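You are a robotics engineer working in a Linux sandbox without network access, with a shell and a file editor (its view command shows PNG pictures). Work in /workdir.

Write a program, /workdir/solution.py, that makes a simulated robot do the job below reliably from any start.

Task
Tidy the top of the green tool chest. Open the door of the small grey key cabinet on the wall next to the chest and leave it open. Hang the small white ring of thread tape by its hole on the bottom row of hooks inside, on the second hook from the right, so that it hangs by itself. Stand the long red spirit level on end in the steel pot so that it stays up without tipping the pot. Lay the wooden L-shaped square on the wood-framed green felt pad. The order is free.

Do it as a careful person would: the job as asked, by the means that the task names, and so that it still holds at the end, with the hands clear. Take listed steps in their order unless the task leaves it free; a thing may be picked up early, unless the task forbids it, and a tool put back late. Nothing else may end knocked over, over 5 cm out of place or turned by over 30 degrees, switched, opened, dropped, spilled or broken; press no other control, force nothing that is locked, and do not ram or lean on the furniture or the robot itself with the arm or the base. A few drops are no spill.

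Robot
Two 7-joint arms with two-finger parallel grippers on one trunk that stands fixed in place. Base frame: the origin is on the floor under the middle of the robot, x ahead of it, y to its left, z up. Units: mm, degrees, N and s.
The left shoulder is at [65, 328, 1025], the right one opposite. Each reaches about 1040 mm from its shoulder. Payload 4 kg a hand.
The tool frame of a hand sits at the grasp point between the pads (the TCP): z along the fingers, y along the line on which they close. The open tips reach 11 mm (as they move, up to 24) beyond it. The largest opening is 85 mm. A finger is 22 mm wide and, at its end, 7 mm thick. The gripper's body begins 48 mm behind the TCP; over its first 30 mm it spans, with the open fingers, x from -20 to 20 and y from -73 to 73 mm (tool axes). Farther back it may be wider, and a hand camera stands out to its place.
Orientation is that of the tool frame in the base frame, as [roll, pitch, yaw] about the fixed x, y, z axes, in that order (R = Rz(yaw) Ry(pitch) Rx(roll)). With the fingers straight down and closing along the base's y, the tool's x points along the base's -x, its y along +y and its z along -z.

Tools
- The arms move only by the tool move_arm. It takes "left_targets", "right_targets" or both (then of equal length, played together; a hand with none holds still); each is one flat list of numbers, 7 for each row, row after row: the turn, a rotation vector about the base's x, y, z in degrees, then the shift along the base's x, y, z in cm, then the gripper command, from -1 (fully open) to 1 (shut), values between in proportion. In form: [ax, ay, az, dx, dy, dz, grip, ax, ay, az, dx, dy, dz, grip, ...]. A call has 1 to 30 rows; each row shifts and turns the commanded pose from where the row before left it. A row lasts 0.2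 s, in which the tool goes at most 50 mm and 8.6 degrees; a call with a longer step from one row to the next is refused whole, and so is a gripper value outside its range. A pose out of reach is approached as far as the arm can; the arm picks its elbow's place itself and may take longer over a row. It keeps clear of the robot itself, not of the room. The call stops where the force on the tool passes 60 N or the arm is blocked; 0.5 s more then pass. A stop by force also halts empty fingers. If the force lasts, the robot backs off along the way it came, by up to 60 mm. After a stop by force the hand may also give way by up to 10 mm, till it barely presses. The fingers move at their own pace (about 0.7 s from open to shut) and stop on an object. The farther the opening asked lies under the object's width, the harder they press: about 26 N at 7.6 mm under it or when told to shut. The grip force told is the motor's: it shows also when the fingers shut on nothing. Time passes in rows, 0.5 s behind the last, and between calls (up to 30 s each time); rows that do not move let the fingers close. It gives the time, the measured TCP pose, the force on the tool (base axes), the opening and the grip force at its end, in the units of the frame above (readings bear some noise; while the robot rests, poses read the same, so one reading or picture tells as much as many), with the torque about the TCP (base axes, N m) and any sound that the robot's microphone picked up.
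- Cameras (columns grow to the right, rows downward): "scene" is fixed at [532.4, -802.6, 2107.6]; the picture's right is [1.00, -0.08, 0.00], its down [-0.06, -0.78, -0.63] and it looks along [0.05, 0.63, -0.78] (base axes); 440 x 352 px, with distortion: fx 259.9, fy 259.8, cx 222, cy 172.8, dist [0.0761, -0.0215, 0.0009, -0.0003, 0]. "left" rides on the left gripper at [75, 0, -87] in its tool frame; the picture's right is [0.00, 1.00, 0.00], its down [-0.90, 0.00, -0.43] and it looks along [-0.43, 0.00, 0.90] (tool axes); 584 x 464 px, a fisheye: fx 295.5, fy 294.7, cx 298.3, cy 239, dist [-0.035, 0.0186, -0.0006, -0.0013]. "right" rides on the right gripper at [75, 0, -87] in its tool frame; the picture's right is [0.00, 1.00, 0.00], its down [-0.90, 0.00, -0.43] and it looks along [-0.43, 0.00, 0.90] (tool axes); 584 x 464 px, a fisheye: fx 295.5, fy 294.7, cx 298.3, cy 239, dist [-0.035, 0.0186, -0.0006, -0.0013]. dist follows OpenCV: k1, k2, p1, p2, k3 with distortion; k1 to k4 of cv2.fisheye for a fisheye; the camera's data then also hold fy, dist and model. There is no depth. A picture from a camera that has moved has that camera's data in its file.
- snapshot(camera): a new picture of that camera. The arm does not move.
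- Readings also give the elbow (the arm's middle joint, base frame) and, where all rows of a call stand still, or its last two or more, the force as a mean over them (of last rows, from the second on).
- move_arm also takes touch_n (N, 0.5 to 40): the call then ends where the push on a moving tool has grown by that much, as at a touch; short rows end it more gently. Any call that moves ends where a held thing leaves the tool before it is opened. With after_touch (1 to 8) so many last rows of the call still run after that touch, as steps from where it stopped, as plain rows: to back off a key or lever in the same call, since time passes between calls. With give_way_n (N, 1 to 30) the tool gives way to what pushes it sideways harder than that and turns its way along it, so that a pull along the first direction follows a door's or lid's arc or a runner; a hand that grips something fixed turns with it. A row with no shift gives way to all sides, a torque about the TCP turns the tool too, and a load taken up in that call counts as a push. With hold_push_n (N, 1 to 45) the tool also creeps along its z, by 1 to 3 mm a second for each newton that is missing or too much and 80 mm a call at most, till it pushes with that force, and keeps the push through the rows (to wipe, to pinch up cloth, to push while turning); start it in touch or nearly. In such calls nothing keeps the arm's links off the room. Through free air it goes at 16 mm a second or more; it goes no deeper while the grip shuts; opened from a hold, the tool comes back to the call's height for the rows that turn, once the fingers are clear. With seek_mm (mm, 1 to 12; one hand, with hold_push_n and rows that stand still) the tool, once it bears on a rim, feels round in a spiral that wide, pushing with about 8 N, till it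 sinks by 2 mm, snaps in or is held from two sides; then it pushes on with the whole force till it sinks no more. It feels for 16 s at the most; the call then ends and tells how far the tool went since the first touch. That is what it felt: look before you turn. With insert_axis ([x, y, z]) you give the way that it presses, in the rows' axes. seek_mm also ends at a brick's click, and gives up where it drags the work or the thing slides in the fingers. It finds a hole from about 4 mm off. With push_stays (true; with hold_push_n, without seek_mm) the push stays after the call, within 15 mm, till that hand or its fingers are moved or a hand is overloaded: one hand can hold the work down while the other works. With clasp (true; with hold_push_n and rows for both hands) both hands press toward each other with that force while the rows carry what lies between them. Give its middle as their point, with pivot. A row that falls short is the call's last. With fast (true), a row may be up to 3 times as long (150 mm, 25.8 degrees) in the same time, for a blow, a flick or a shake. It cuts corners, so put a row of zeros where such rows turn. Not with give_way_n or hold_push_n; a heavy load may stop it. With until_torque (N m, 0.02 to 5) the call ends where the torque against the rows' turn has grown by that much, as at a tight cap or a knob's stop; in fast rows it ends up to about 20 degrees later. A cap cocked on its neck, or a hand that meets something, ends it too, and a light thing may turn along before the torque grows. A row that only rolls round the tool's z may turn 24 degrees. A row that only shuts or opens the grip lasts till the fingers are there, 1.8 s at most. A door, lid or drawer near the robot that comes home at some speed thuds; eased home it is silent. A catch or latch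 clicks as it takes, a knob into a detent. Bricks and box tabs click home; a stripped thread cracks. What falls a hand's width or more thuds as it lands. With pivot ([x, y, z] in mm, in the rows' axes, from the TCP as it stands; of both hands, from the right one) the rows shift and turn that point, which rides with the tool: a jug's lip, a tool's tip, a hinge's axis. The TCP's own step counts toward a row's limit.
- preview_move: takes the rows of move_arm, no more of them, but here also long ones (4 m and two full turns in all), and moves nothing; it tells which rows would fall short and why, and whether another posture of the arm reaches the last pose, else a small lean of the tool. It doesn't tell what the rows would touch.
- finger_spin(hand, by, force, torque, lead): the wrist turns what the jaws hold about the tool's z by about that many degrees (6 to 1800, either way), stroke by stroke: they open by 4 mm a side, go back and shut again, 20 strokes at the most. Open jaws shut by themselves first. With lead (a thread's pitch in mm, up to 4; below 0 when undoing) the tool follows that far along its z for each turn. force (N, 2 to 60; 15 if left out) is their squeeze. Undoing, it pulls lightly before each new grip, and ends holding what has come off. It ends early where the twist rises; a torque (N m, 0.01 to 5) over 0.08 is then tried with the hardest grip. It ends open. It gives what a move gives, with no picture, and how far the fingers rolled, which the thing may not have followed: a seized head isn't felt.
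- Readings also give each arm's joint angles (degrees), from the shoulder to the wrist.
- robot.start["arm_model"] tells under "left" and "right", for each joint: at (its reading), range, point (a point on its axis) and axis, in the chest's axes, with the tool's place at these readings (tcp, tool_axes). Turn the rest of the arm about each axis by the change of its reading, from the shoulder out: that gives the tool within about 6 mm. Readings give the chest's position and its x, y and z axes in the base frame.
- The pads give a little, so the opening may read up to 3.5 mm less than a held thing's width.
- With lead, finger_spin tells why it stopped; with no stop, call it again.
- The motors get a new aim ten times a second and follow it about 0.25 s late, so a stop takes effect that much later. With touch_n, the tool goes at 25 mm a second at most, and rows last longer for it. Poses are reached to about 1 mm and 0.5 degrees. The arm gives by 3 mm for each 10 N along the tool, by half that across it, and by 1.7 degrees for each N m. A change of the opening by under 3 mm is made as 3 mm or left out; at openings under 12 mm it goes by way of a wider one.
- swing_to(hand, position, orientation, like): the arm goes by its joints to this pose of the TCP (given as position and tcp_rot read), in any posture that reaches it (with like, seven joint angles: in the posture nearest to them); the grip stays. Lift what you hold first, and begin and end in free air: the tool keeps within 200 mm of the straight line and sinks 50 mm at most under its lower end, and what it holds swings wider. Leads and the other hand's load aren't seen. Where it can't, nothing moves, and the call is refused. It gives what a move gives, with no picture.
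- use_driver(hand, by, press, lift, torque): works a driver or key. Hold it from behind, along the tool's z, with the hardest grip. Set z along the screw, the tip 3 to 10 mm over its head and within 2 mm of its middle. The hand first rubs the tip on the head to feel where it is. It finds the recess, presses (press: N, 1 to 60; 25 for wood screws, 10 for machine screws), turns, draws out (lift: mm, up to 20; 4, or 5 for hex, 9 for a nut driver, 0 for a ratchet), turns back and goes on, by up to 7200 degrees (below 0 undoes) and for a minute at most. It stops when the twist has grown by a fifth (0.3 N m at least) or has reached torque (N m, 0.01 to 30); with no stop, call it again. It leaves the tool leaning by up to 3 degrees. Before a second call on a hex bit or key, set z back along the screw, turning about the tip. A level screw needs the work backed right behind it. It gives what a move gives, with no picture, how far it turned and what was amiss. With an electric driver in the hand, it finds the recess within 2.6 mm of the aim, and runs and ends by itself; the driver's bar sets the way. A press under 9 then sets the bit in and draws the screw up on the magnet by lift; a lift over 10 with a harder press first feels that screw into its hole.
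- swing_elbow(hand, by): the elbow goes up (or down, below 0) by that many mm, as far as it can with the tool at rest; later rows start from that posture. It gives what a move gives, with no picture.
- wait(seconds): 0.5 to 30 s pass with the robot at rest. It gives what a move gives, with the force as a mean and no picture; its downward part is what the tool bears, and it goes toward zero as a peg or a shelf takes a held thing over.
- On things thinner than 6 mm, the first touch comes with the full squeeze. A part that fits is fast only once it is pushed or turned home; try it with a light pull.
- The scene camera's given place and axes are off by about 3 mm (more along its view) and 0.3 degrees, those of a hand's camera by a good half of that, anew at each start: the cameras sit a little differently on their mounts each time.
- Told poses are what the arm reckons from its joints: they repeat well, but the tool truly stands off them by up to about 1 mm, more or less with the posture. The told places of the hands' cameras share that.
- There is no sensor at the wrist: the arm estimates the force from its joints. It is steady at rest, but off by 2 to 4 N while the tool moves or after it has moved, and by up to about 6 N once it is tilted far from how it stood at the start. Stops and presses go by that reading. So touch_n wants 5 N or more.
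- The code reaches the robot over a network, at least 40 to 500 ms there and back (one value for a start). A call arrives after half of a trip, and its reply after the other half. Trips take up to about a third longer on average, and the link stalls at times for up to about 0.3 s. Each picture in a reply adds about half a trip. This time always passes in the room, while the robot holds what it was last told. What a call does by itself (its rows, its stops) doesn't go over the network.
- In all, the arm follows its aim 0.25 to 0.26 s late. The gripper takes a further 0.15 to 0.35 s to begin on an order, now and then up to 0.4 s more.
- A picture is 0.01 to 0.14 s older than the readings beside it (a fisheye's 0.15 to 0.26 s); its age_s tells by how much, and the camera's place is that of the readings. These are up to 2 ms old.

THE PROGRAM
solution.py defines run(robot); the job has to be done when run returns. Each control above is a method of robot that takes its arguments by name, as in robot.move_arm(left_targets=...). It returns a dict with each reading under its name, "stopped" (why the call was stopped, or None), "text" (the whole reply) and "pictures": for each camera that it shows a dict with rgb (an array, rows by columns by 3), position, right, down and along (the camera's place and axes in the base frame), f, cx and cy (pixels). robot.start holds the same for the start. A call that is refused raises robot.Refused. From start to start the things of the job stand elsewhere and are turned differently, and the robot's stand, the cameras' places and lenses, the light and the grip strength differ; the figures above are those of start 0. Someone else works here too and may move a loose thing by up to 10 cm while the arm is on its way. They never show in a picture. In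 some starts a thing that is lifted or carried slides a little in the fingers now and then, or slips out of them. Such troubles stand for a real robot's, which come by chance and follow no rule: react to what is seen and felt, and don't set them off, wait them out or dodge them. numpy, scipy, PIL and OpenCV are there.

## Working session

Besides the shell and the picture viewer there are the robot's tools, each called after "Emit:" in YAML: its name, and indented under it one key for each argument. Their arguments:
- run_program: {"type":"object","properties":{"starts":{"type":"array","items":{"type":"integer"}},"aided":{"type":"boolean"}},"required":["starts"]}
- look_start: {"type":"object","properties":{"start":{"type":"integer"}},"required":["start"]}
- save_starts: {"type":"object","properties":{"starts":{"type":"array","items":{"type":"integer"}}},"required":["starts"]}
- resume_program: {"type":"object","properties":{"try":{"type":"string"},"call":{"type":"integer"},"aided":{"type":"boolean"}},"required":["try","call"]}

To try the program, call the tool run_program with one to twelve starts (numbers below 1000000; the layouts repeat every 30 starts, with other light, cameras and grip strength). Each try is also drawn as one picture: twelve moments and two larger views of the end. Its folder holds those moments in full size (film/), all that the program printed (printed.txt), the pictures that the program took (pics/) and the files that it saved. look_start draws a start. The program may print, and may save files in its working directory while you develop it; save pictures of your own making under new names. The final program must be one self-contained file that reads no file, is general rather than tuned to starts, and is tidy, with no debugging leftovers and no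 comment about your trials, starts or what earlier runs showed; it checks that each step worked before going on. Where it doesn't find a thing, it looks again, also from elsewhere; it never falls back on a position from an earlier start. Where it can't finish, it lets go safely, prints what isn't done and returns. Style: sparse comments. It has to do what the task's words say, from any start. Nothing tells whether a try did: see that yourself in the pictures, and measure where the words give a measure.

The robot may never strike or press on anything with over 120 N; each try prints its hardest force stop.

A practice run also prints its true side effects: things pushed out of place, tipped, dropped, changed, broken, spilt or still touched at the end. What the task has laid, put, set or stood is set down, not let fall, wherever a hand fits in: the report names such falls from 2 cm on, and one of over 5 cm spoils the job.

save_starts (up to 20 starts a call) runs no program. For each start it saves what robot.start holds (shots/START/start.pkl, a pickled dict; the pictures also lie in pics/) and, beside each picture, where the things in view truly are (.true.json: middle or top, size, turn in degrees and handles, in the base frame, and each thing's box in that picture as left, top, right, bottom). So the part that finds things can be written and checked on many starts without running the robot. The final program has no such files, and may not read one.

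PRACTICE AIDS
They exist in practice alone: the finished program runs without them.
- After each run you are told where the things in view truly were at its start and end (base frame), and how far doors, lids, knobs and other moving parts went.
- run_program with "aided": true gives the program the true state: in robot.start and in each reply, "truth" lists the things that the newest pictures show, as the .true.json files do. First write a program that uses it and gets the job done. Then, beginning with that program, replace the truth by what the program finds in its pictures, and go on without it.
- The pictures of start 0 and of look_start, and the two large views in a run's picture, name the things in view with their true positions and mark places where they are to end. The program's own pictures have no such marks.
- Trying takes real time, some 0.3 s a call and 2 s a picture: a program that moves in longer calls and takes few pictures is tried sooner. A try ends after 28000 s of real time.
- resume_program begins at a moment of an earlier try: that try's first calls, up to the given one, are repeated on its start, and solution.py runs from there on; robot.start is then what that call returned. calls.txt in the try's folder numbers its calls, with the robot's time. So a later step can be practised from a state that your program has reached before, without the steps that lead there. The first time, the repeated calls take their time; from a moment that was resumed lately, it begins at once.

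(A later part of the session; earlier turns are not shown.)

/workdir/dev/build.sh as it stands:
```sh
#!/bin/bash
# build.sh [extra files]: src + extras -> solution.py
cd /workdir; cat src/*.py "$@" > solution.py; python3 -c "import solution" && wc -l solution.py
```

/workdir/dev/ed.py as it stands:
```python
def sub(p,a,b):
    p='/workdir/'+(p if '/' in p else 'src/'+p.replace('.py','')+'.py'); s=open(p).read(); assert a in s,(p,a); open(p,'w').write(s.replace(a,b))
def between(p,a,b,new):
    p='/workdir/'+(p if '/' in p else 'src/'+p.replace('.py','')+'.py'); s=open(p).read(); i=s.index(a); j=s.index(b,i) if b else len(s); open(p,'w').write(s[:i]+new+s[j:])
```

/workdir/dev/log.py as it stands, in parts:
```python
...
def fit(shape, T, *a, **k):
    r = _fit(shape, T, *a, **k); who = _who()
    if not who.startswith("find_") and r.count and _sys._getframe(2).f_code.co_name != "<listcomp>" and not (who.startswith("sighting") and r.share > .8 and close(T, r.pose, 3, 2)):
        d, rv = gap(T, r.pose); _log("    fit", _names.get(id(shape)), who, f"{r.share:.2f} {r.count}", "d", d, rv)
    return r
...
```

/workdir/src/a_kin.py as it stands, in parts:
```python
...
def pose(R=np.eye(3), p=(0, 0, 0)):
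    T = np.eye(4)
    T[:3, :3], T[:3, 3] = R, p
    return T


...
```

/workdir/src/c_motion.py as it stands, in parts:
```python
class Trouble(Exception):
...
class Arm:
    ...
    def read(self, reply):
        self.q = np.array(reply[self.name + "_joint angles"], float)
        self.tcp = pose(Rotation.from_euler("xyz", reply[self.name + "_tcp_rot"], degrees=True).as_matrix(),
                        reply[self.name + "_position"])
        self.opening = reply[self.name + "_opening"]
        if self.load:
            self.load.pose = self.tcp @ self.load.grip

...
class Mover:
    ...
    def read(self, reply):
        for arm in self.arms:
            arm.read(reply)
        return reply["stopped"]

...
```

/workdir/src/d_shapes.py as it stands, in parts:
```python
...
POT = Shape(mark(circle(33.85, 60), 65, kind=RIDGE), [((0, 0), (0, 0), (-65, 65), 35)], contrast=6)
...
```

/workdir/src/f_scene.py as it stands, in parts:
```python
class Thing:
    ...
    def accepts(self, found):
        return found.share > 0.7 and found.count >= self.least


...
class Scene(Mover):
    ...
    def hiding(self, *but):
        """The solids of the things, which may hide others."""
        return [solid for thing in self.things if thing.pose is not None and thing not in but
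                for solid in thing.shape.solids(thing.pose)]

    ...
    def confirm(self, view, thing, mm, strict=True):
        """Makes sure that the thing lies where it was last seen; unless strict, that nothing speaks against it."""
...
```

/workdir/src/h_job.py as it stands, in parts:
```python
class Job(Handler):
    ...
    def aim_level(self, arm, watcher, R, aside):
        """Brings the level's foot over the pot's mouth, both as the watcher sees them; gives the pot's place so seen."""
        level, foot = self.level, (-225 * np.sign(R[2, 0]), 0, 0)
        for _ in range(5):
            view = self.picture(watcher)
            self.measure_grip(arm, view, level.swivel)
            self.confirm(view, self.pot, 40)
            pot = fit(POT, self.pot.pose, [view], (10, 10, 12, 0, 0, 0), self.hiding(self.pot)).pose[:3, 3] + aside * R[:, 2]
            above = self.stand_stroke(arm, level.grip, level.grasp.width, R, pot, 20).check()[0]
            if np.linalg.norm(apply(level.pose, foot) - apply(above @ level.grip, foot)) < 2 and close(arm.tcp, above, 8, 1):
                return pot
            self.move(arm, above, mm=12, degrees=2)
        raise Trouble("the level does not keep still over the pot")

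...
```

View /workdir/pics/m.png

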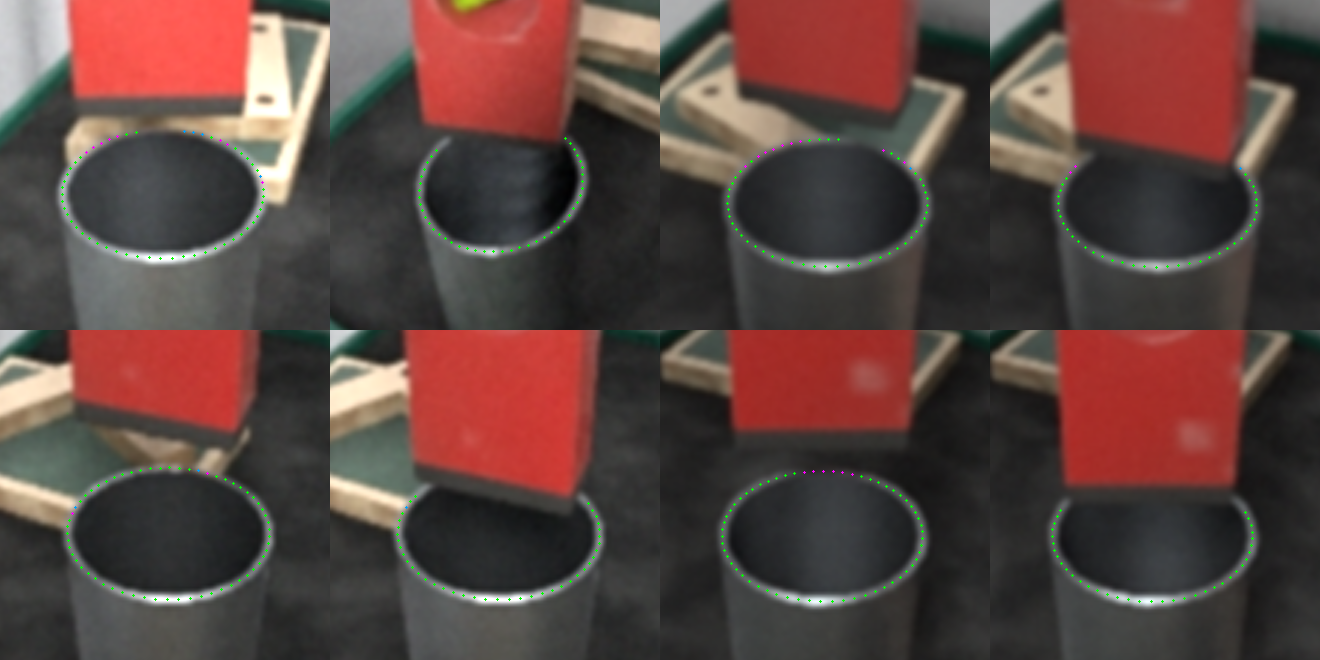

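```bash
cd /workdir; export OMP_NUM_THREADS=1 OPENBLAS_NUM_THREADS=1; python3 - <<'E'
exec(open('dev/ed.py').read())
sub('f_scene',"        return found.share > 0.7 and found.count >= self.least","        return found.share > (0.56 if self.shape is POT else 0.7) and found.count >= self.least")
sub('h_job','''            self.confirm(view, self.pot, 40)
            pot = fit(POT, self.pot.pose, [view], (10, 10, 12, 0, 0, 0), self.hiding(self.pot)).pose[:3, 3] + aside * R[:, 2]
''','''            self.confirm(view, self.pot, 40, strict=False)
            rim = fit(POT, self.pot.pose, [view], (10, 10, 12, 0, 0, 0), self.hiding(self.pot))
            if rim.share < 0.55 or rim.count < 20:
                self.pot.sure = False
                raise Trouble("the pot's rim can't be made out")
            pot = rim.pose[:3, 3] + aside * R[:, 2]
''')
sub('dev/log.py','''_sys._getframe(2).f_code.co_name != "<listcomp>"''','''_sys._getframe(1).f_code.co_name not in ("<listcomp>", "fits")''')
E
dev/build.sh dev/log.py; sleep 200; cut -c1-220 /tmp/m2.txt
```

```text
1870 solution.py
19 The job is done.
     look:l22 look:l11 pull:l29 look:l17 tape[t35 l0] seiz:l11 carr:l31 square[t55 l0] seiz:l22 carr:l20 hy60 level[t0 l-18] seiz:l69 carr:l44 watc:r37 tw11 | calls 70 sim 147 cpu 31
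7 The job is done.
     look:l21 look:l9 pull:l25 look:l19 tape[t35 l0] seiz:l19 carr:l29 square[t-35 l0] seiz:l32 carr:l19 hy59 level[t0 l-6] seiz:l23 carr:l31 watc:r69 tw01 | calls 80 sim 163 cpu 44
4 The job is done.
     look:r25 look:r11 pull:r53 look:r10 POT38 seiz:r38 tape[t28 l0] seiz:r8 carr:r29 square[t35 l0] seiz:r27 carr:r25 hy59 level[t0 l0] seiz:r7 carr:r20 watc:l29 tw11 | calls 83 sim 166 cpu 52
0 The job is done.
     look:r30 look:r12 pull:r69 look:r16 POT38 seiz:r40 tape[t35 l0] seiz:r23 carr:r32 square[t45 l0] seiz:r27 carr:r74 hy60 level[t14 l0] seiz:r11 carr:r15 watc:l34 tw11 | calls 85 sim 176 cpu 45
1 The job is done.
     Pl look:r30 look:r12 Pr pull:l40 look:l15 POT38 Pl seiz:r42 tape[t42 l0] Pr seiz:l20 carr:l30 square[t55 l0] Pl seiz:r58 carr:r31 hy60 level[t14 l0] seiz:r16 carr:r22 watc:l30 tw11 | calls 92 sim 196 cpu 50
```

```bash
cd /workdir
cat > dev/sum.sh <<'E'
#!/bin/bash
# sum.sh RUNNO: troubles and oddities per start
for d in /workdir/runs/$1_start*; do echo "== $(basename $d) $(tail -1 $d/log.txt | cut -c1-40)"; grep -E "PRINT|REFUSED|elbow [0-9]{3}|blocked|60 N|passe" $d/log.txt | grep -v "job is done" | sed 's/  */ /g' | cut -c1-150 | head -${2:-8}; done
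E
chmod +x dev/sum.sh
```

```text
(no output)
```

Emit:
run_program:
  starts: [19,7,0,1,22,26]
  aided: true

```text
start 19: the program ran to its end; ended at 299 s after 125 calls; force stops 0; side effects: none; picture: runs/024_start19/film.png
truly, at the start (base frame, mm): key cabinet door middle [421.0, 798.0, 1480.0], turned to 0.0 degrees (shut 0.0, open 105.0); thread tape middle [710.0, 610.0, 968.0], turned 90.0 degrees; spirit level middle [810.0, 305.0, 986.0], turned 90.0 degrees; stick pot middle [685.0, 397.0, 1025.0], turned -116.0 degrees; clamping square middle [693.0, 239.0, 969.0], turned 89.0 degrees; felted display panel middle [943.0, 618.0, 969.0], turned -77.0 degrees; top left locker door middle [628.0, -251.0, 1357.0], turned to 0.0 degrees (shut 0.0, open 105.0); top left locker thumb turn middle [619.0, -348.0, 1440.0], turned to 90.0 degrees (shut 0.0, open 90.0); top middle locker door middle [628.0, -551.0, 1357.0], turned to 0.0 degrees (shut 0.0, open 105.0); top tool cabinet drawer middle [731.0, 400.0, 872.0], slid to 0.0 (shut 0.0, open 375.0)
truly, at the end (base frame, mm): key cabinet door middle [259.0, 640.0, 1480.0], turned to 97.7 degrees (shut 0.0, open 105.0); thread tape middle [472.0, 842.0, 1372.0], turned 171.0 degrees; bottom fourth key hook top [472.0, 846.0, 1378.0], turned 0.0 degrees; spirit level middle [685.0, 399.0, 1189.0], turned 128.0 degrees; stick pot middle [686.0, 399.0, 1025.0], turned -115.0 degrees; clamping square middle [943.0, 621.0, 987.0], turned 103.0 degrees; felted display panel middle [943.0, 618.0, 969.0], turned -77.0 degrees; top tool cabinet drawer middle [731.0, 400.0, 872.0], slid to 0.0 (shut 0.0, open 375.0); hammer middle [960.0, 270.0, 976.0], turned 90.0 degrees
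truly, parts that move: key cabinet door turns from 0 (shut) to 105 (open) degrees: 0 at the start, 0 to 97.9 on the way, 97.7 at the end; top left locker door turns from 0 (shut) to 105 (open) degrees: 0 at the start, 0 to 0 on the way, 0 at the end; top left locker thumb turn turns from 0 (shut) to 90 (open) degrees: 90 at the start, 90 to 90 on the way, 90 at the end; top middle locker door turns from 0 (shut) to 105 (open) degrees: 0 at the start, 0 to 0 on the way, 0 at the end; top tool cabinet drawer slides from 0 (shut) to 375 (open) mm: 0 at the start, 0 to 0 on the way, 0 at the end; first aid cabinet door turns from 0 (shut) to 105 (open) degrees: 0 at the start, 0 to 0 on the way, 0 at the end; second tool cabinet drawer slides from 0 (shut) to 375 (open) mm: 0 at the start, 0 to 0 on the way, 0 at the end; third tool cabinet drawer slides from 0 (shut) to 375 (open) mm: 0 at the start, 0 to 0 on the way, 0 at the end
The job is done.

start 7: the program ran to its end; ended at 415 s after 191 calls; force stops 0; side effects: none; picture: runs/024_start7/film.png
truly, at the start (base frame, mm): key cabinet door middle [321.0, 798.0, 1480.0], turned to 0.0 degrees (shut 0.0, open 105.0); thread tape middle [610.0, 610.0, 968.0], turned 90.0 degrees; spirit level middle [710.0, 305.0, 986.0], turned 90.0 degrees; stick pot middle [632.0, 467.0, 1025.0], turned -176.0 degrees; clamping square middle [586.0, 339.0, 969.0], turned -69.0 degrees; felted display panel middle [831.0, 623.0, 969.0], turned 70.0 degrees; top left locker door middle [528.0, -251.0, 1357.0], turned to 0.0 degrees (shut 0.0, open 105.0); top middle locker door middle [528.0, -551.0, 1357.0], turned to 0.0 degrees (shut 0.0, open 105.0); top tool cabinet drawer middle [631.0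, 400.0, 872.0], slid to 0.0 (shut 0.0, open 375.0); second tool cabinet drawer middle [631.0, 400.0, 779.0], slid to 0.0 (shut 0.0, open 375.0)
truly, at the end (base frame, mm): key cabinet door middle [158.0, 640.0, 1480.0], turned to 97.8 degrees (shut 0.0, open 105.0); thread tape middle [374.0, 843.0, 1373.0], turned 12.0 degrees; bottom fourth key hook top [372.0, 846.0, 1378.0], turned 0.0 degrees; spirit level middle [633.0, 468.0, 1189.0], turned 78.0 degrees; stick pot middle [633.0, 467.0, 1025.0], turned -175.0 degrees; clamping square middle [854.0, 616.0, 987.0], turned -49.0 degrees; felted display panel middle [831.0, 623.0, 969.0], turned 70.0 degrees; top tool cabinet drawer middle [631.0, 400.0, 872.0], slid to 0.0 (shut 0.0, open 375.0); hammer middle [860.0, 270.0, 976.0], turned 90.0 degrees; second tool cabinet drawer middle [631.0, 400.0, 779.0], slid to 0.0 (shut 0.0, open 375.0)
truly, parts that move: key cabinet door turns from 0 (shut) to 105 (open) degrees: 0 at the start, 0 to 97.9 on the way, 97.8 at the end; top left locker door turns from 0 (shut) to 105 (open) degrees: 0 at the start, 0 to 0 on the way, 0 at the end; top middle locker door turns from 0 (shut) to 105 (open) degrees: 0 at the start, 0 to 0 on the way, 0 at the end; top tool cabinet drawer slides from 0 (shut) to 375 (open) mm: 0 at the start, 0 to 0 on the way, 0 at the end; second tool cabinet drawer slides from 0 (shut) to 375 (open) mm: 0 at the start, 0 to 0 on the way, 0 at the end; first aid cabinet door turns from 0 (shut) to 105 (open) degrees: 0 at the start, 0 to 0 on the way, 0 at the end; third tool cabinet drawer slides from 0 (shut) to 375 (open) mm: 0 at the start, 0 to 0 on the way, 0 at the end; fourth tool cabinet drawer slides from 0 (shut) to 375 (open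) mm: 0 at the start, 0 to 0 on the way, 0 at the end
hang_tape: the tape has moved
lay_square: the left arm has no room for its next move
lay_square: the square has to be taken another way
lay_square: the square slipped out of the fingers
stand_level: the left arm has no room for its next move
The job is done.

start 0: the program ran to its end; ended at 396 s after 167 calls; force stops 0; side effects: none; picture: runs/024_start0/film.png
truly, at the start (base frame, mm): key cabinet door middle [791.0, 196.0, 1480.0], turned to 0.0 degrees (shut 0.0, open 105.0); thread tape middle [863.0, -141.0, 968.0], turned 45.0 degrees; spirit level middle [718.0, -428.0, 986.0], turned 45.0 degrees; stick pot middle [750.0, -190.0, 1025.0], turned 99.0 degrees; clamping square middle [610.0, -379.0, 969.0], turned 170.0 degrees; felted display panel middle [969.0, -219.0, 969.0], turned 45.0 degrees; first aid cabinet door middle [416.0, 486.0, 1480.0], turned to 0.0 degrees (shut 0.0, open 105.0); top tool cabinet drawer middle [729.0, -305.0, 872.0], slid to 0.0 (shut 0.0, open 375.0)
truly, at the end (base frame, mm): key cabinet door middle [583.0, 182.0, 1480.0], turned to 88.2 degrees (shut 0.0, open 105.0); thread tape middle [859.0, 191.0, 1372.0], turned 136.0 degrees; bottom fourth key hook top [862.0, 193.0, 1378.0], turned -45.0 degrees; spirit level middle [732.0, -219.0, 1189.0], turned 169.0 degrees; stick pot middle [732.0, -219.0, 1025.0], turned 101.0 degrees; clamping square middle [949.0, -236.0, 987.0], turned -135.0 degrees; felted display panel middle [969.0, -219.0, 969.0], turned 45.0 degrees; top tool cabinet drawer middle [729.0, -305.0, 872.0], slid to 0.0 (shut 0.0, open 375.0); hammer middle [799.0, -559.0, 976.0], turned 45.0 degrees;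 second tool cabinet drawer middle [729.0, -305.0, 779.0], slid to 0.0 (shut 0.0, open 375.0)
truly, parts that move: key cabinet door turns from 0 (shut) to 105 (open) degrees: 0 at the start, 0 to 88.2 on the way, 88.2 at the end; first aid cabinet door turns from 0 (shut) to 105 (open) degrees: 0 at the start, 0 to 0 on the way, 0 at the end; top tool cabinet drawer slides from 0 (shut) to 375 (open) mm: 0 at the start, 0 to 0 on the way, 0 at the end; top left locker door turns from 0 (shut) to 105 (open) degrees: 0 at the start, 0 to 0 on the way, 0 at the end; second tool cabinet drawer slides from 0 (shut) to 375 (open) mm: 0 at the start, 0 to 0 on the way, 0 at the end; third tool cabinet drawer slides from 0 (shut) to 375 (open) mm: 0 at the start, 0 to 0 on the way, 0 at the end; fourth tool cabinet drawer slides from 0 (shut) to 375 (open) mm: 0 at the start, 0 to 0 on the way, 0 at the end
lay_square: the square does not lie on the pad
The job is done.

start 1: the program ran to its end; ended at 389 s after 164 calls; force stops 0; side effects: none; picture: runs/024_start1/film.png
truly, at the start (base frame, mm): key cabinet door middle [791.0, 337.0, 1480.0], turned to 0.0 degrees (shut 0.0, open 105.0); thread tape middle [863.0, 0.0, 968.0], turned 45.0 degrees; spirit level middle [718.0, -286.0, 986.0], turned 45.0 degrees; stick pot middle [772.0, -51.0, 1025.0], turned 97.0 degrees; clamping square middle [534.0, -312.0, 969.0], turned 71.0 degrees; felted display panel middle [991.0, -212.0, 969.0], turned -105.0 degrees; top left locker door middle [196.0, -550.0, 1357.0], turned to 0.0 degrees (shut 0.0, open 105.0)
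truly, at the end (base frame, mm): key cabinet door middle [564.0, 342.0, 1480.0], turned to 98.2 degrees (shut 0.0, open 105.0); thread tape middle [859.0, 333.0, 1373.0], turned 134.0 degrees; bottom fourth key hook top [862.0, 335.0, 1378.0], turned -45.0 degrees; spirit level middle [737.0, -68.0, 1189.0], turned -38.0 degrees; stick pot middle [737.0, -68.0, 1025.0], turned 107.0 degrees; clamping square middle [980.0, -208.0, 987.0], turned 90.0 degrees; felted display panel middle [991.0, -212.0, 969.0], turned -105.0 degrees; top tool cabinet drawer middle [729.0, -163.0, 872.0], slid to 0.0 (shut 0.0, open 375.0); hammer middle [799.0, -417.0, 976.0], turned 45.0 degrees
truly, parts that move: key cabinet door turns from 0 (shut) to 105 (open) degrees: 0 at the start, 0 to 98.3 on the way, 98.2 at the end; top left locker door turns from 0 (shut) to 105 (open) degrees: 0 at the start, 0 to 0 on the way, 0 at the end; first aid cabinet door turns from 0 (shut) to 105 (open) degrees: 0 at the start, 0 to 0 on the way, 0 at the end; top tool cabinet drawer slides from 0 (shut) to 375 (open) mm: 0 at the start, 0 to 0 on the way, 0 at the end; second tool cabinet drawer slides from 0 (shut) to 375 (open) mm: 0 at the start, 0 to 0 on the way, 0 at the end; third tool cabinet drawer slides from 0 (shut) to 375 (open) mm: 0 at the start, 0 to 0 on the way, 0 at the end; fourth tool cabinet drawer slides from 0 (shut) to 375 (open) mm: 0 at the start, 0 to 0 on the way, 0 at the end
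lay_square: the square slipped out of the fingers
The job is done.

start 22: the program ran to its end; ended at 390 s after 157 calls; force stops 0; side effects: none; picture: runs/024_start22/film.png
truly, at the start (base frame, mm): key cabinet door middle [756.0, 302.0, 1480.0], turned to 0.0 degrees (shut 0.0, open 105.0); thread tape middle [827.0, -35.0, 968.0], turned 45.0 degrees; spirit level middle [682.0, -322.0, 986.0], turned 45.0 degrees; stick pot middle [725.0, -87.0, 1025.0], turned 115.0 degrees; clamping square middle [668.0, -198.0, 969.0], turned 45.0 degrees; felted display panel middle [967.0, -238.0, 969.0], turned -160.0 degrees; top left locker door middle [161.0, -586.0, 1357.0], turned to 0.0 degrees (shut 0.0, open 105.0); top tool cabinet drawer middle [694.0, -199.0, 872.0], slid to 0.0 (shut 0.0, open 375.0); first aid cabinet door middle [381.0, 592.0, 1480.0], turned to 0.0 degrees (shut 0.0, open 105.0)
truly, at the end (base frame, mm): key cabinet door middle [529.0, 306.0, 1480.0], turned to 98.2 degrees (shut 0.0, open 105.0); thread tape middle [824.0, 297.0, 1372.0], turned 135.0 degrees; bottom fourth key hook top [826.0, 299.0, 1378.0], turned -45.0 degrees; spirit level middle [690.0, -105.0, 1189.0], turned 118.0 degrees; stick pot middle [688.0, -103.0, 1025.0], turned 116.0 degrees; clamping square middle [961.0, -214.0, 987.0], turned 80.0 degrees; felted display panel middle [967.0, -238.0, 969.0], turned -160.0 degrees; top tool cabinet drawer middle [694.0, -199.0, 872.0], slid to 0.0 (shut 0.0, open 375.0); hammer middle [764.0, -453.0, 976.0], turned 45.0 degrees
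truly, parts that move: key cabinet door turns from 0 (shut) to 105 (open) degrees: 0 at the start, 0 to 98.3 on the way, 98.2 at the end; top left locker door turns from 0 (shut) to 105 (open) degrees: 0 at the start, 0 to 0 on the way, 0 at the end; top tool cabinet drawer slides from 0 (shut) to 375 (open) mm: 0 at the start, 0 to 0 on the way, 0 at the end; first aid cabinet door turns from 0 (shut) to 105 (open) degrees: 0 at the start, 0 to 0 on the way, 0 at the end; second tool cabinet drawer slides from 0 (shut) to 375 (open) mm: 0 at the start, 0 to 0 on the way, 0 at the end
stand_level: the level slipped out of the fingers
stand_level: the right arm has no room for its next move
stand_level: the right arm has no room for its next move
stand_level: the right arm has no room for its next move
free_hands: the right arm found no way
free_hands: the right arm found no way
free_hands: the right arm found no way
free_hands: the right arm found no way
free_hands: the right arm found no way
free_hands: the right arm found no way
free_hands: the right arm found no way
free_hands: the right arm found no way
free_hands: the right arm found no way
free_hands: the right arm found no way
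free_hands: the right arm found no way
free_hands: the right arm found no way
stand_level: the right arm found no way
stand_level: the right arm found no way
stand_level: the right arm found no way
stand_level: the right arm found no way
free_hands: the right arm found no way
free_hands: the right arm found no way
free_hands: the right arm found no way
free_hands: the right arm found no way
free_hands: the right arm found no way
free_hands: the right arm found no way
free_hands: the right arm found no way
free_hands: the right arm found no way
free_hands: the right arm found no way
free_hands: the right arm found no way
free_hands: the right arm found no way
free_hands: the right arm found no way
stand_level: the right arm found no way
stand_level: the right arm found no way
stand_level: the right arm found no way
stand_level: the right arm found no way
free_hands: the right arm found no way
free_hands: the right arm found no way
free_hands: the right arm found no way
Not done: stand the level in the pot

start 26: the program ran to its end; ended at 319 s after 139 calls; force stops 0; side effects: none; picture: runs/024_start26/film.png
truly, at the start (base frame, mm): key cabinet door middle [791.0, 337.0, 1480.0], turned to 0.0 degrees (shut 0.0, open 105.0); thread tape middle [863.0, 0.0, 968.0], turned 45.0 degrees; spirit level middle [718.0, -286.0, 986.0], turned 45.0 degrees; stick pot middle [809.0, -78.0, 1025.0], turned -8.0 degrees; clamping square middle [637.0, -190.0, 969.0], turned 99.0 degrees; felted display panel middle [981.0, -223.0, 969.0], turned 143.0 degrees; top left locker door middle [196.0, -550.0, 1357.0], turned to 0.0 degrees (shut 0.0, open 105.0)
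truly, at the end (base frame, mm): key cabinet door middle [565.0, 341.0, 1480.0], turned to 97.8 degrees (shut 0.0, open 105.0); thread tape middle [859.0, 332.0, 1372.0], turned 130.0 degrees; bottom fourth key hook top [862.0, 335.0, 1378.0], turned -45.0 degrees; spirit level middle [807.0, -77.0, 1189.0], turned -2.0 degrees; stick pot middle [808.0, -78.0, 1025.0], turned -8.0 degrees; clamping square middle [975.0, -219.0, 987.0], turned 63.0 degrees; felted display panel middle [981.0, -223.0, 969.0], turned 143.0 degrees; top tool cabinet drawer middle [729.0, -163.0, 872.0], slid to 0.0 (shut 0.0, open 375.0); hammer middle [799.0, -417.0, 976.0], turned 45.0 degrees; second tool cabinet drawer middle [729.0, -163.0, 779.0], slid to 0.0 (shut 0.0, open 375.0)
truly, parts that move: key cabinet door turns from 0 (shut) to 105 (open) degrees: 0 at the start, 0 to 97.8 on the way, 97.8 at the end; top left locker door turns from 0 (shut) to 105 (open) degrees: 0 at the start, 0 to 0 on the way, 0 at the end; first aid cabinet door turns from 0 (shut) to 105 (open) degrees: 0 at the start, 0 to 0 on the way, 0 at the end; top tool cabinet drawer slides from 0 (shut) to 375 (open) mm: 0 at the start, 0 to 0 on the way, 0 at the end; second tool cabinet drawer slides from 0 (shut) to 375 (open) mm: 0 at the start, 0 to 0 on the way, 0 at the end; third tool cabinet drawer slides from 0 (shut) to 375 (open) mm: 0 at the start, 0 to 0 on the way, 0 at the end; fourth tool cabinet drawer slides from 0 (shut) to 375 (open) mm: 0 at the start, 0 to 0 on the way, 0 at the end
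The job is done.
```

```bash
cd /workdir && wc -l src/*.py && dev/sum.sh 024
```

```text
   32 src/0_head.py
  157 src/a_kin.py
   52 src/b_view.py
  421 src/c_motion.py
  127 src/d_shapes.py
  207 src/e_sight.py
  242 src/f_scene.py
  257 src/g_handling.py
  296 src/h_job.py
 1791 total
== 024_start0 [395.9 c165] cpu 68.479654553
[ 29.0 c6] REFUSED swing_to it found no way there; nothing moved [128.6 -28. 83. 94.7 36.4 -8.3 -8.7]
[ 31.8 c7] REFUSED swing_to it found no way there; nothing moved [128.6 -28. 83. 94.7 36.4 -8.3 -8.7]
[275.5 c106] PRINT lay_square: the square does not lie on the pad
== 024_start1 [388.9 c163] cpu 79.760215758
[156.6 c53] REFUSED swing_to it found no way there; nothing moved [-124.4 -15.7 -136.8 27. -88.6 -49.5 82.6]
[242.7 c96] PRINT lay_square: the square slipped out of the fingers
== 024_start19 [298.8 c123] cpu 54.874921427
[ 28.3 c6] REFUSED swing_to it found no way there; nothing moved [-121.7 -24. -112.9 81.5 75.4 86.2 -91.8]
[ 31.4 c7] REFUSED swing_to it found no way there; nothing moved [-121.7 -24. -112.9 81.5 75.4 86.2 -91.8]
== 024_start22 [390.0 c154] cpu 820.018103712
[157.3 c49] REFUSED swing_to it found no way there; nothing moved [ 45.5 16.5 15.6 33.1 -63.8 -47.8 61.2]
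[274.6 c115] PRINT stand_level: the level slipped out of the fingers
[310.9 c133] REFUSED swing_to it found no way there; nothing moved [ 61.4 42. 38.3 41.7 62.1 76.7 102.2]
[312.8 c134] REFUSED swing_to it found no way there; nothing moved [ 61.4 42. 38.3 41.7 62.1 76.7 102.2]
[330.2 c142] PRINT stand_level: the right arm has no room for its next move
[338.7 c146] PRINT stand_level: the right arm has no room for its next move
[349.1 c151] PRINT stand_level: the right arm has no room for its next move
[349.1 c151] PRINT free_hands: the right arm found no way
== 024_start26 [318.6 c138] cpu 73.402352869
[267.6 c110] REFUSED swing_to it found no way there; nothing moved [ 23.8 40.8 43.2 70.6 -136.3 71.5 -72.6]
== 024_start7 [415.2 c188] cpu 90.802596185
[ 26.1 c6] REFUSED swing_to it found no way there; nothing moved [-87. -13.2 -91. 96.1 83.3 96.6 -95.4]
[ 27.9 c7] REFUSED swing_to it found no way there; nothing moved [-87. -13.2 -91. 96.1 83.3 96.6 -95.4]
[ 73.6 c25] REFUSED swing_to it found no way there; nothing moved [ 73.7 3. 43.4 62.9 -43. -9.8 87.6]
[121.6 c42] PRINT hang_tape: the tape has moved
[209.7 c88] PRINT lay_square: the left arm has no room for its next move
[227.4 c97] PRINT lay_square: the square has to be taken another way
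[254.0 c111] PRINT lay_square: the square slipped out of the fingers
[370.8 c169] PRINT stand_level: the left arm has no room for its next move
```

```bash
cd /workdir && cat src/h_job.py
```

```text
class Job(Handler):
    def door_strokes(self, arm, goal, cost):
        """Ways to take the knob between level pads, in which it can swivel, and to lead it round to the goal."""
        angles = np.linspace(self.door, goal, int(abs(goal - self.door) / 5) + 2)
        spaces = [self.space(arm, 34, touch=["knob"], **self.door_solids(angle)) for angle in angles]
        before, after = (self.space(arm, 62, touch=["knob"], **self.door_solids(angle)) for angle in angles[[0, -1]])
        for first_slant, last_slant, side in product((0, -15, 20, 40), (45, 25, 65), (1, -1)):
            arc = [self.leaf_pose(angle) @ pose(turn(UP, slant) @ tool_axes([1, 0, 0], [0, side, 0]), KNOB) @ pose(p=-9 * UP)
                   for angle, slant in zip(angles, np.linspace(first_slant, last_slant, len(angles)))]
            legs = [(arc[0], before), *zip(arc[1:], spaces[1:]), (arc[-1] @ pose(p=-70 * UP), after)]
            yield Stroke(arm, arc[0] @ pose(p=-70 * UP), legs, cost + abs(first_slant) / 5 + abs(last_slant - 40) / 5)

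    def pull_door(self):
        plan = best_strokes([stroke for arm in self.arms for goal, cost in ((98, 0), (88, 20))
                             for stroke in self.door_strokes(arm, goal, cost)])
        if not plan:
            raise Trouble("no hand can lead the door round")
        arm = plan.stroke.arm
        self.grip(arm, 62)
        self.travel(plan)
        before, at, *arc, _ = plan.stroke.check()
        try:
            self.move(arm, before)
            self.move(arm, at, touch_n=10)
            self.grip(arm, 0)
            if abs(arm.opening - 33) > 6:
                raise Trouble("the fingers missed the knob")
            self.follow(arm, *arc, mm=12)
        finally:
            knob = apply(inv(self.cabinet) @ arm.tcp, 9 * UP)
            if arm.opening > 20:
                self.set_door(max((heading_of(KNOB) - heading_of(knob) + 180) % 360 - 180, 0))
            self.grip(arm, 62)
            self.follow(arm, arm.tcp @ pose(p=-70 * UP), mm=15)

    def open_door(self):
        if self.door is None:
            self.find_cabinet()
        if self.door < 80:
            self.pull_door()
        for view in self.cabinet_views():
            angle = self.measure_door(view)
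            if angle is not None:
                self.set_door(angle)
                if angle < 80:
                    raise Trouble("the door is not wide open")
                if self.measure_hooks(view):
                    return
        raise Trouble("the open cabinet can't be made out")

    def tape_grasps(self):
        return [[grasp_at(self.tape, self.tape.pose[:3, 3], heading, tilt, 54, cost) for heading in range(0, 360, 6)]
                for tilt, cost in ((35, 0), (28, 2), (42, 3), (20, 5), (10, 9), (48, 8), (53, 12))]

    def hang_stroke(self, arm, grip, width, R):
        """Leads the ring, turned by R, level over the hook's tip, lowers it, and draws the open fingers back."""
        y, z = HOOKS[TARGET_HOOK], RAILS[0]
        first, near, over, down = (self.cabinet @ pose(R, (x, y, z + dz)) @ inv(grip)
                                   for x, dz in ((-45, -15), (18, -15), (53, -15), (53, -21)))
        loaded = self.space(arm, width, self.tape.balls_at(grip), ["hook"])
        opened = self.space(arm, 66, touch=["hook"])
        return Stroke(arm, first, [(near, loaded), (over, loaded), (down, loaded), (first, opened)], turned=R)

    def hang_strokes(self, arm, grip, width):
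        facing = turn([0, 1, 0], -90) @ turn(UP, -heading_of(grip[2, :3] + 1e-6))
        return [self.hang_stroke(arm, grip, width, turn([1, 0, 0], roll) @ facing) for roll in range(0, 360, 20)]

    def hang_tape(self):
        tape = self.tape
        if not self.door or self.door < 80:
            raise Trouble("the door is not open")
        arm = self.take(tape, self.tape_grasps, self.hang_strokes)
        R = self.carry(arm, self.hang_strokes).turned
        for _ in range(4):
            grip = tape.grip
            view = self.picture(arm)
            self.measure_grip(arm, view)
            self.measure_hooks(view)
            first, near, over, down, _ = self.hang_stroke(arm, tape.grip, 54, R).check()
            if close(arm.tcp, near, 2.5, 3):
                break
            self.move(arm, near, mm=12)
        with self.or_back_to(arm, near, first):
            self.move(arm, near, over, mm=3, touch_n=6)
        self.follow(arm, down, mm=1, touch_n=6)
        self.release(arm, shifted(arm.tcp, gap(over, first)[0]), 66)
        tape.placed = True
        self.check_tape(self.picture(arm))

    def check_tape(self, view):
        tape = self.tape
        hanging = self.cabinet @ pose(turn([0, 1, 0], -90), (54, HOOKS[TARGET_HOOK], RAILS[0] - 24))
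        found = fit(TAPE, hanging, [view], (6, 5, 5, 0, 12, 12), axes=self.cabinet[:3, :3])
        tape.placed = found.share > 0.5 and found.count >= tape.least and close(found.pose, hanging, 14)
        self.put(tape, found.pose if tape.placed else None, tape.placed)
        if not tape.placed:
            raise Trouble("the tape does not hang on its hook")

    def square_grasps(self):
        T = self.square.pose
        groups = []
        for along, across in ((0, 1), (1, 0)):
            for way, tilt, out in product((1, -1), (0, 20, 35, 45, 55, -20, -35), (-10, 15, 40)):
                point = T[:3, 3] + T[:3, along] * out - T[:3, across] * 45
                groups.append([grasp_at(self.square, point, heading_of(way * T[:3, along]), tilt, 30,
                                        abs(tilt - 15) / 5 + (out + 10) / 4)])
        return groups

    def lay_stroke(self, arm, grip, width, yaw, side):
        """Lays the square in the middle of the pad or toward one end; any overhang costs."""
        corners = SQUARE.edges[:, 0] @ turn(UP, yaw).T
        (x, y, _), (length, breadth, _) = -(corners.min(0) + corners.max(0)) / 2, np.ptp(corners, axis=0)
        T = self.pad.pose @ flat_pose(x + side * max(85 - length / 2, 0), y, PAD_HEIGHT, yaw)
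        return self.place_stroke(arm, self.square, grip, width, T, 120, ["pad"],
                                 12 * abs(side) + 3 * max(breadth - 121, 0), way=(yaw, side))

    def lay_strokes(self, arm, grip, width):
        yaws = (-20, -10, 0, 15, 30, 45, 60, 75, 90, 100, 110)
        return [self.lay_stroke(arm, grip, width, yaw + half, side)
                for yaw, half, side in product(yaws, (0, 180), (0, 1, -1)) if not (side and 15 < yaw < 75)]

    def lay_square(self):
        square, pad = self.square, self.pad
        self.locate(pad)
        arm = self.take(square, self.square_grasps, self.lay_strokes)
        way = self.carry(arm, self.lay_strokes).way
        for far in (True, False):
            view = self.picture(arm)
            self.measure_grip(arm, view)
            if not self.confirm(view, pad, 20 if far else 8, strict=False) and far:
                self.look_with_other_hand(arm, pad)
            _, above, at, back = self.lay_stroke(arm, square.grip, 30, *way).check()
            self.move(arm, above)
        with self.or_back_to(arm, above):
            self.lower(arm, at)
        self.release(arm, back)
        self.check_square(self.picture(arm))

    def check_square(self, view):
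        square = self.square
        found = fit(SQUARE, square.pose, [view], (8, 8, 3, 2, 2, 5), self.hiding(square, self.pad))
        seen = found.share > 0.45 and found.count > 40
        self.put(square, found.pose if seen else square.pose, seen)
        x, y, z = np.abs(apply(inv(self.pad.pose) @ square.pose, SQUARE.edges[:, 0])).max(0)
        square.placed = seen and self.sighting(self.pad, view) is not False and x < 98 and y < 82 and z < 33
        if not square.placed:
            raise Trouble("the square does not lie on the pad")

    def level_grasps(self):
        T = self.level.pose
        on_edge = abs(T[2, 1]) > 0.7
        spots = [(0, 22)] if on_edge else [(42, 52), (-42, 52)]
        return [[grasp_at(self.level, apply(T, (x, 0, 0)), heading_of(way * T[:3, 0]), tilt, width,
                          abs(tilt) / 3 + 2 * abs(lean), lean) for lean in (0, 6, -6, 12, -12, 18, -18)]
                for (x, width), way, tilt in product(spots, (1, -1), (0, 14, -14, -28))]

    def stand_stroke(self, arm, grip, width, R, pot, height):
        """Lowers the level, turned by R, from this height over the pot's rim. Its flat should face the other arm."""
        at = pose(R, pot + (POT_FLOOR - 65 + 225) * UP) @ inv(grip)
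        loaded = self.space(arm, width, self.level.balls_at(grip), ["pot", "mat"])
        opened = self.space(arm, OPEN)
        slant = 1 - abs(unit(self.other(arm).kin.shoulder - pot) @ R[:, 2])
        return Stroke(arm, shifted(at, (POT_DEPTH + height) * UP), [(at, loaded), (at @ pose(p=-110 * UP), opened)],
                      50 * slant, turned=R)

    def stand_strokes(self, arm, grip, width):
        return [self.stand_stroke(arm, grip, width, turn(UP, yaw) @ turn([0, 1, 0], end), self.pot.pose[:3, 3], 40)
                for yaw in range(0, 360, 20) for end in (90, -90)]

    def watch_pot(self, arm):
        """Brings the free hand's camera to where it sees the pot's mouth and the flat of the level above it."""
        mouth = apply(self.pot.pose, 65 * UP)
        flat = self.level.pose[:3, 2]
        eyes = []
        for heading, rise, distance in product(range(0, 360, 20), (25, 40), (300, 400, 520, 650)):
            way = turn(UP, heading) @ turn([0, 1, 0], -rise)[:, 0]
            slant = 1 - abs(turn(UP, heading)[:, 0] @ flat)
            eyes.append((mouth + distance * way, 120 * slant + (distance - 300) / 10 + (40 - rise) / 3))
        plan = self.plan_look(mouth + 90 * UP, eyes, [self.other(arm)], above=17, rolls=(0, 30, -30),
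                              wanted=[mouth, mouth + 60 * UP])
        if not plan:
            raise Trouble("the free hand can't get a view of the pot")
        watcher = self.travel(plan)
        watcher.settled = True
        return watcher

    def aim_level(self, arm, watcher, R, aside):
        """Brings the level's foot over the pot's mouth, both as the watcher sees them; gives the pot's place so seen."""
        level, foot = self.level, (-225 * np.sign(R[2, 0]), 0, 0)
        for _ in range(5):
            view = self.picture(watcher)
            self.measure_grip(arm, view, level.swivel)
            self.confirm(view, self.pot, 40, strict=False)
            rim = fit(POT, self.pot.pose, [view], (10, 10, 12, 0, 0, 0), self.hiding(self.pot))
            if rim.share < 0.55 or rim.count < 20:
                self.pot.sure = False
                raise Trouble("the pot's rim can't be made out")
            pot = rim.pose[:3, 3] + aside * R[:, 2]
            above = self.stand_stroke(arm, level.grip, level.grasp.width, R, pot, 20).check()[0]
            if np.linalg.norm(apply(level.pose, foot) - apply(above @ level.grip, foot)) < 2 and close(arm.tcp, above, 8, 1):
                return pot
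            self.move(arm, above, mm=12, degrees=2)
        raise Trouble("the level does not keep still over the pot")

    def seat_level(self, arm, R, pot):
        """Goes down inside the pot, which narrows. If the level catches above the bottom, it is twisted in."""
        strokes = {way: self.stand_stroke(arm, self.level.grip, self.level.grasp.width, turn(UP, 12 * way) @ R, pot,
                                          30 - POT_DEPTH) for way in (0, 1, -1)}
        at = strokes[0].legs[0][0]
        self.follow(arm, strokes[0].first, mm=10, touch_n=12)
        self.follow(arm, shifted(at, -6 * UP), mm=1.2, touch_n=5)
        for way in (1, -1, 1):
            if arm.tcp[2, 3] > at[2, 3] + 6 and strokes[way].possible():
                self.press_down(arm, 30, [0] * 5 + [2 * way] * 6 + [-2 * way] * 6)
        self.press_down(arm, 4, [0] * 10)
        if arm.tcp[2, 3] > at[2, 3] + 35:
            raise Trouble("the level does not go down into the pot")

    def stand_level(self):
        level = self.level
        self.locate(self.pot)
        arm = self.take(level, self.level_grasps, self.stand_strokes)
        R = self.carry(arm, self.stand_strokes).turned
        watcher = self.watch_pot(arm)
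        for aside in (0, 0, 4, -4):
            pot = self.aim_level(arm, watcher, R, aside)
            above, at, _ = self.stand_stroke(arm, level.grip, level.grasp.width, R, pot, 20).check()
            self.move(arm, shifted(above, -10 * UP), mm=8)
            if not self.follow(arm, shifted(above, -34 * UP), mm=1.5, touch_n=6):
                break
            self.move(arm, above, mm=8)
        else:
            raise Trouble("the level keeps meeting the pot's rim")
        with self.or_back_to(arm, above):
            self.seat_level(arm, R, pot)
        self.release(arm, arm.tcp @ pose(p=-110 * UP), OPEN)
        level.placed = True
        self.check_level(self.picture(watcher))

    def check_level(self, view):
        level, pot = self.level, self.pot
        found = fit(POT, pot.pose, [view], (6, 6, 0.5, 0, 0, 0), self.hiding(pot))
        upright = found.share > 0.5
        starts = [pose(turn(level.pose[:3, 1], a) @ level.pose[:3, :3], level.pose[:3, 3]) for a in (0, 5, -5)]
        found = max((fit(LEVEL, T, [view], (12, 12, 2, 5, 5, 5), self.hiding(level), spans=(30, 15, 8, 5, 3)) for T in starts),
                    key=lambda f: f.merit)
        level.placed = upright and found.share > 0.5 and found.count >= level.least and abs(found.pose[2, 0]) > 0.96
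        self.put(level, found.pose if level.placed else level.pose, level.placed)
        if not level.placed:
            raise Trouble("the level does not stand in the pot")

    def attempt(self, step, tries):
        for _ in range(tries):
            try:
                step()
                return True
            except (Trouble, self.robot.Refused) as trouble:
                print(f"{step.__name__}: {trouble}")
                if isinstance(trouble, Missing):
                    break
        return False

    def free_hands(self):
        for arm in self.arms:
            if arm.load:
                self.set_aside(arm)

    def let_go(self):
        """The last resort: a load goes straight down until it bears."""
        for arm in self.arms:
            if arm.load:
                self.follow(arm, shifted(arm.tcp, (MAT - arm.tcp[2, 3]) * UP), touch_n=8)
                self.release(arm, arm.tcp @ pose(p=-80 * UP))

    def run(self):
        steps = {self.open_door: "open the key cabinet", self.hang_tape: "hang up the tape",
                 self.lay_square: "lay the square on the pad", self.stand_level: "stand the level in the pot"}
        done = set()
        if self.attempt(self.survey, 2):
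            for step in 3 * list(steps):
                bumps = sum(len(arm.bumps) for arm in self.arms)
                if step not in done and self.attempt(step, 4):
                    done.add(step)
                if sum(len(arm.bumps) for arm in self.arms) > bumps:
                    done.discard(self.open_door)
                self.attempt(self.free_hands, 3)
                self.attempt(self.return_pot, 3)
            self.attempt(self.let_go, 2)
        left = [words for step, words in steps.items() if step not in done]
        print("Not done: " + "; ".join(left) if left else "The job is done.")


def run(robot):
    Job(robot).run()
```

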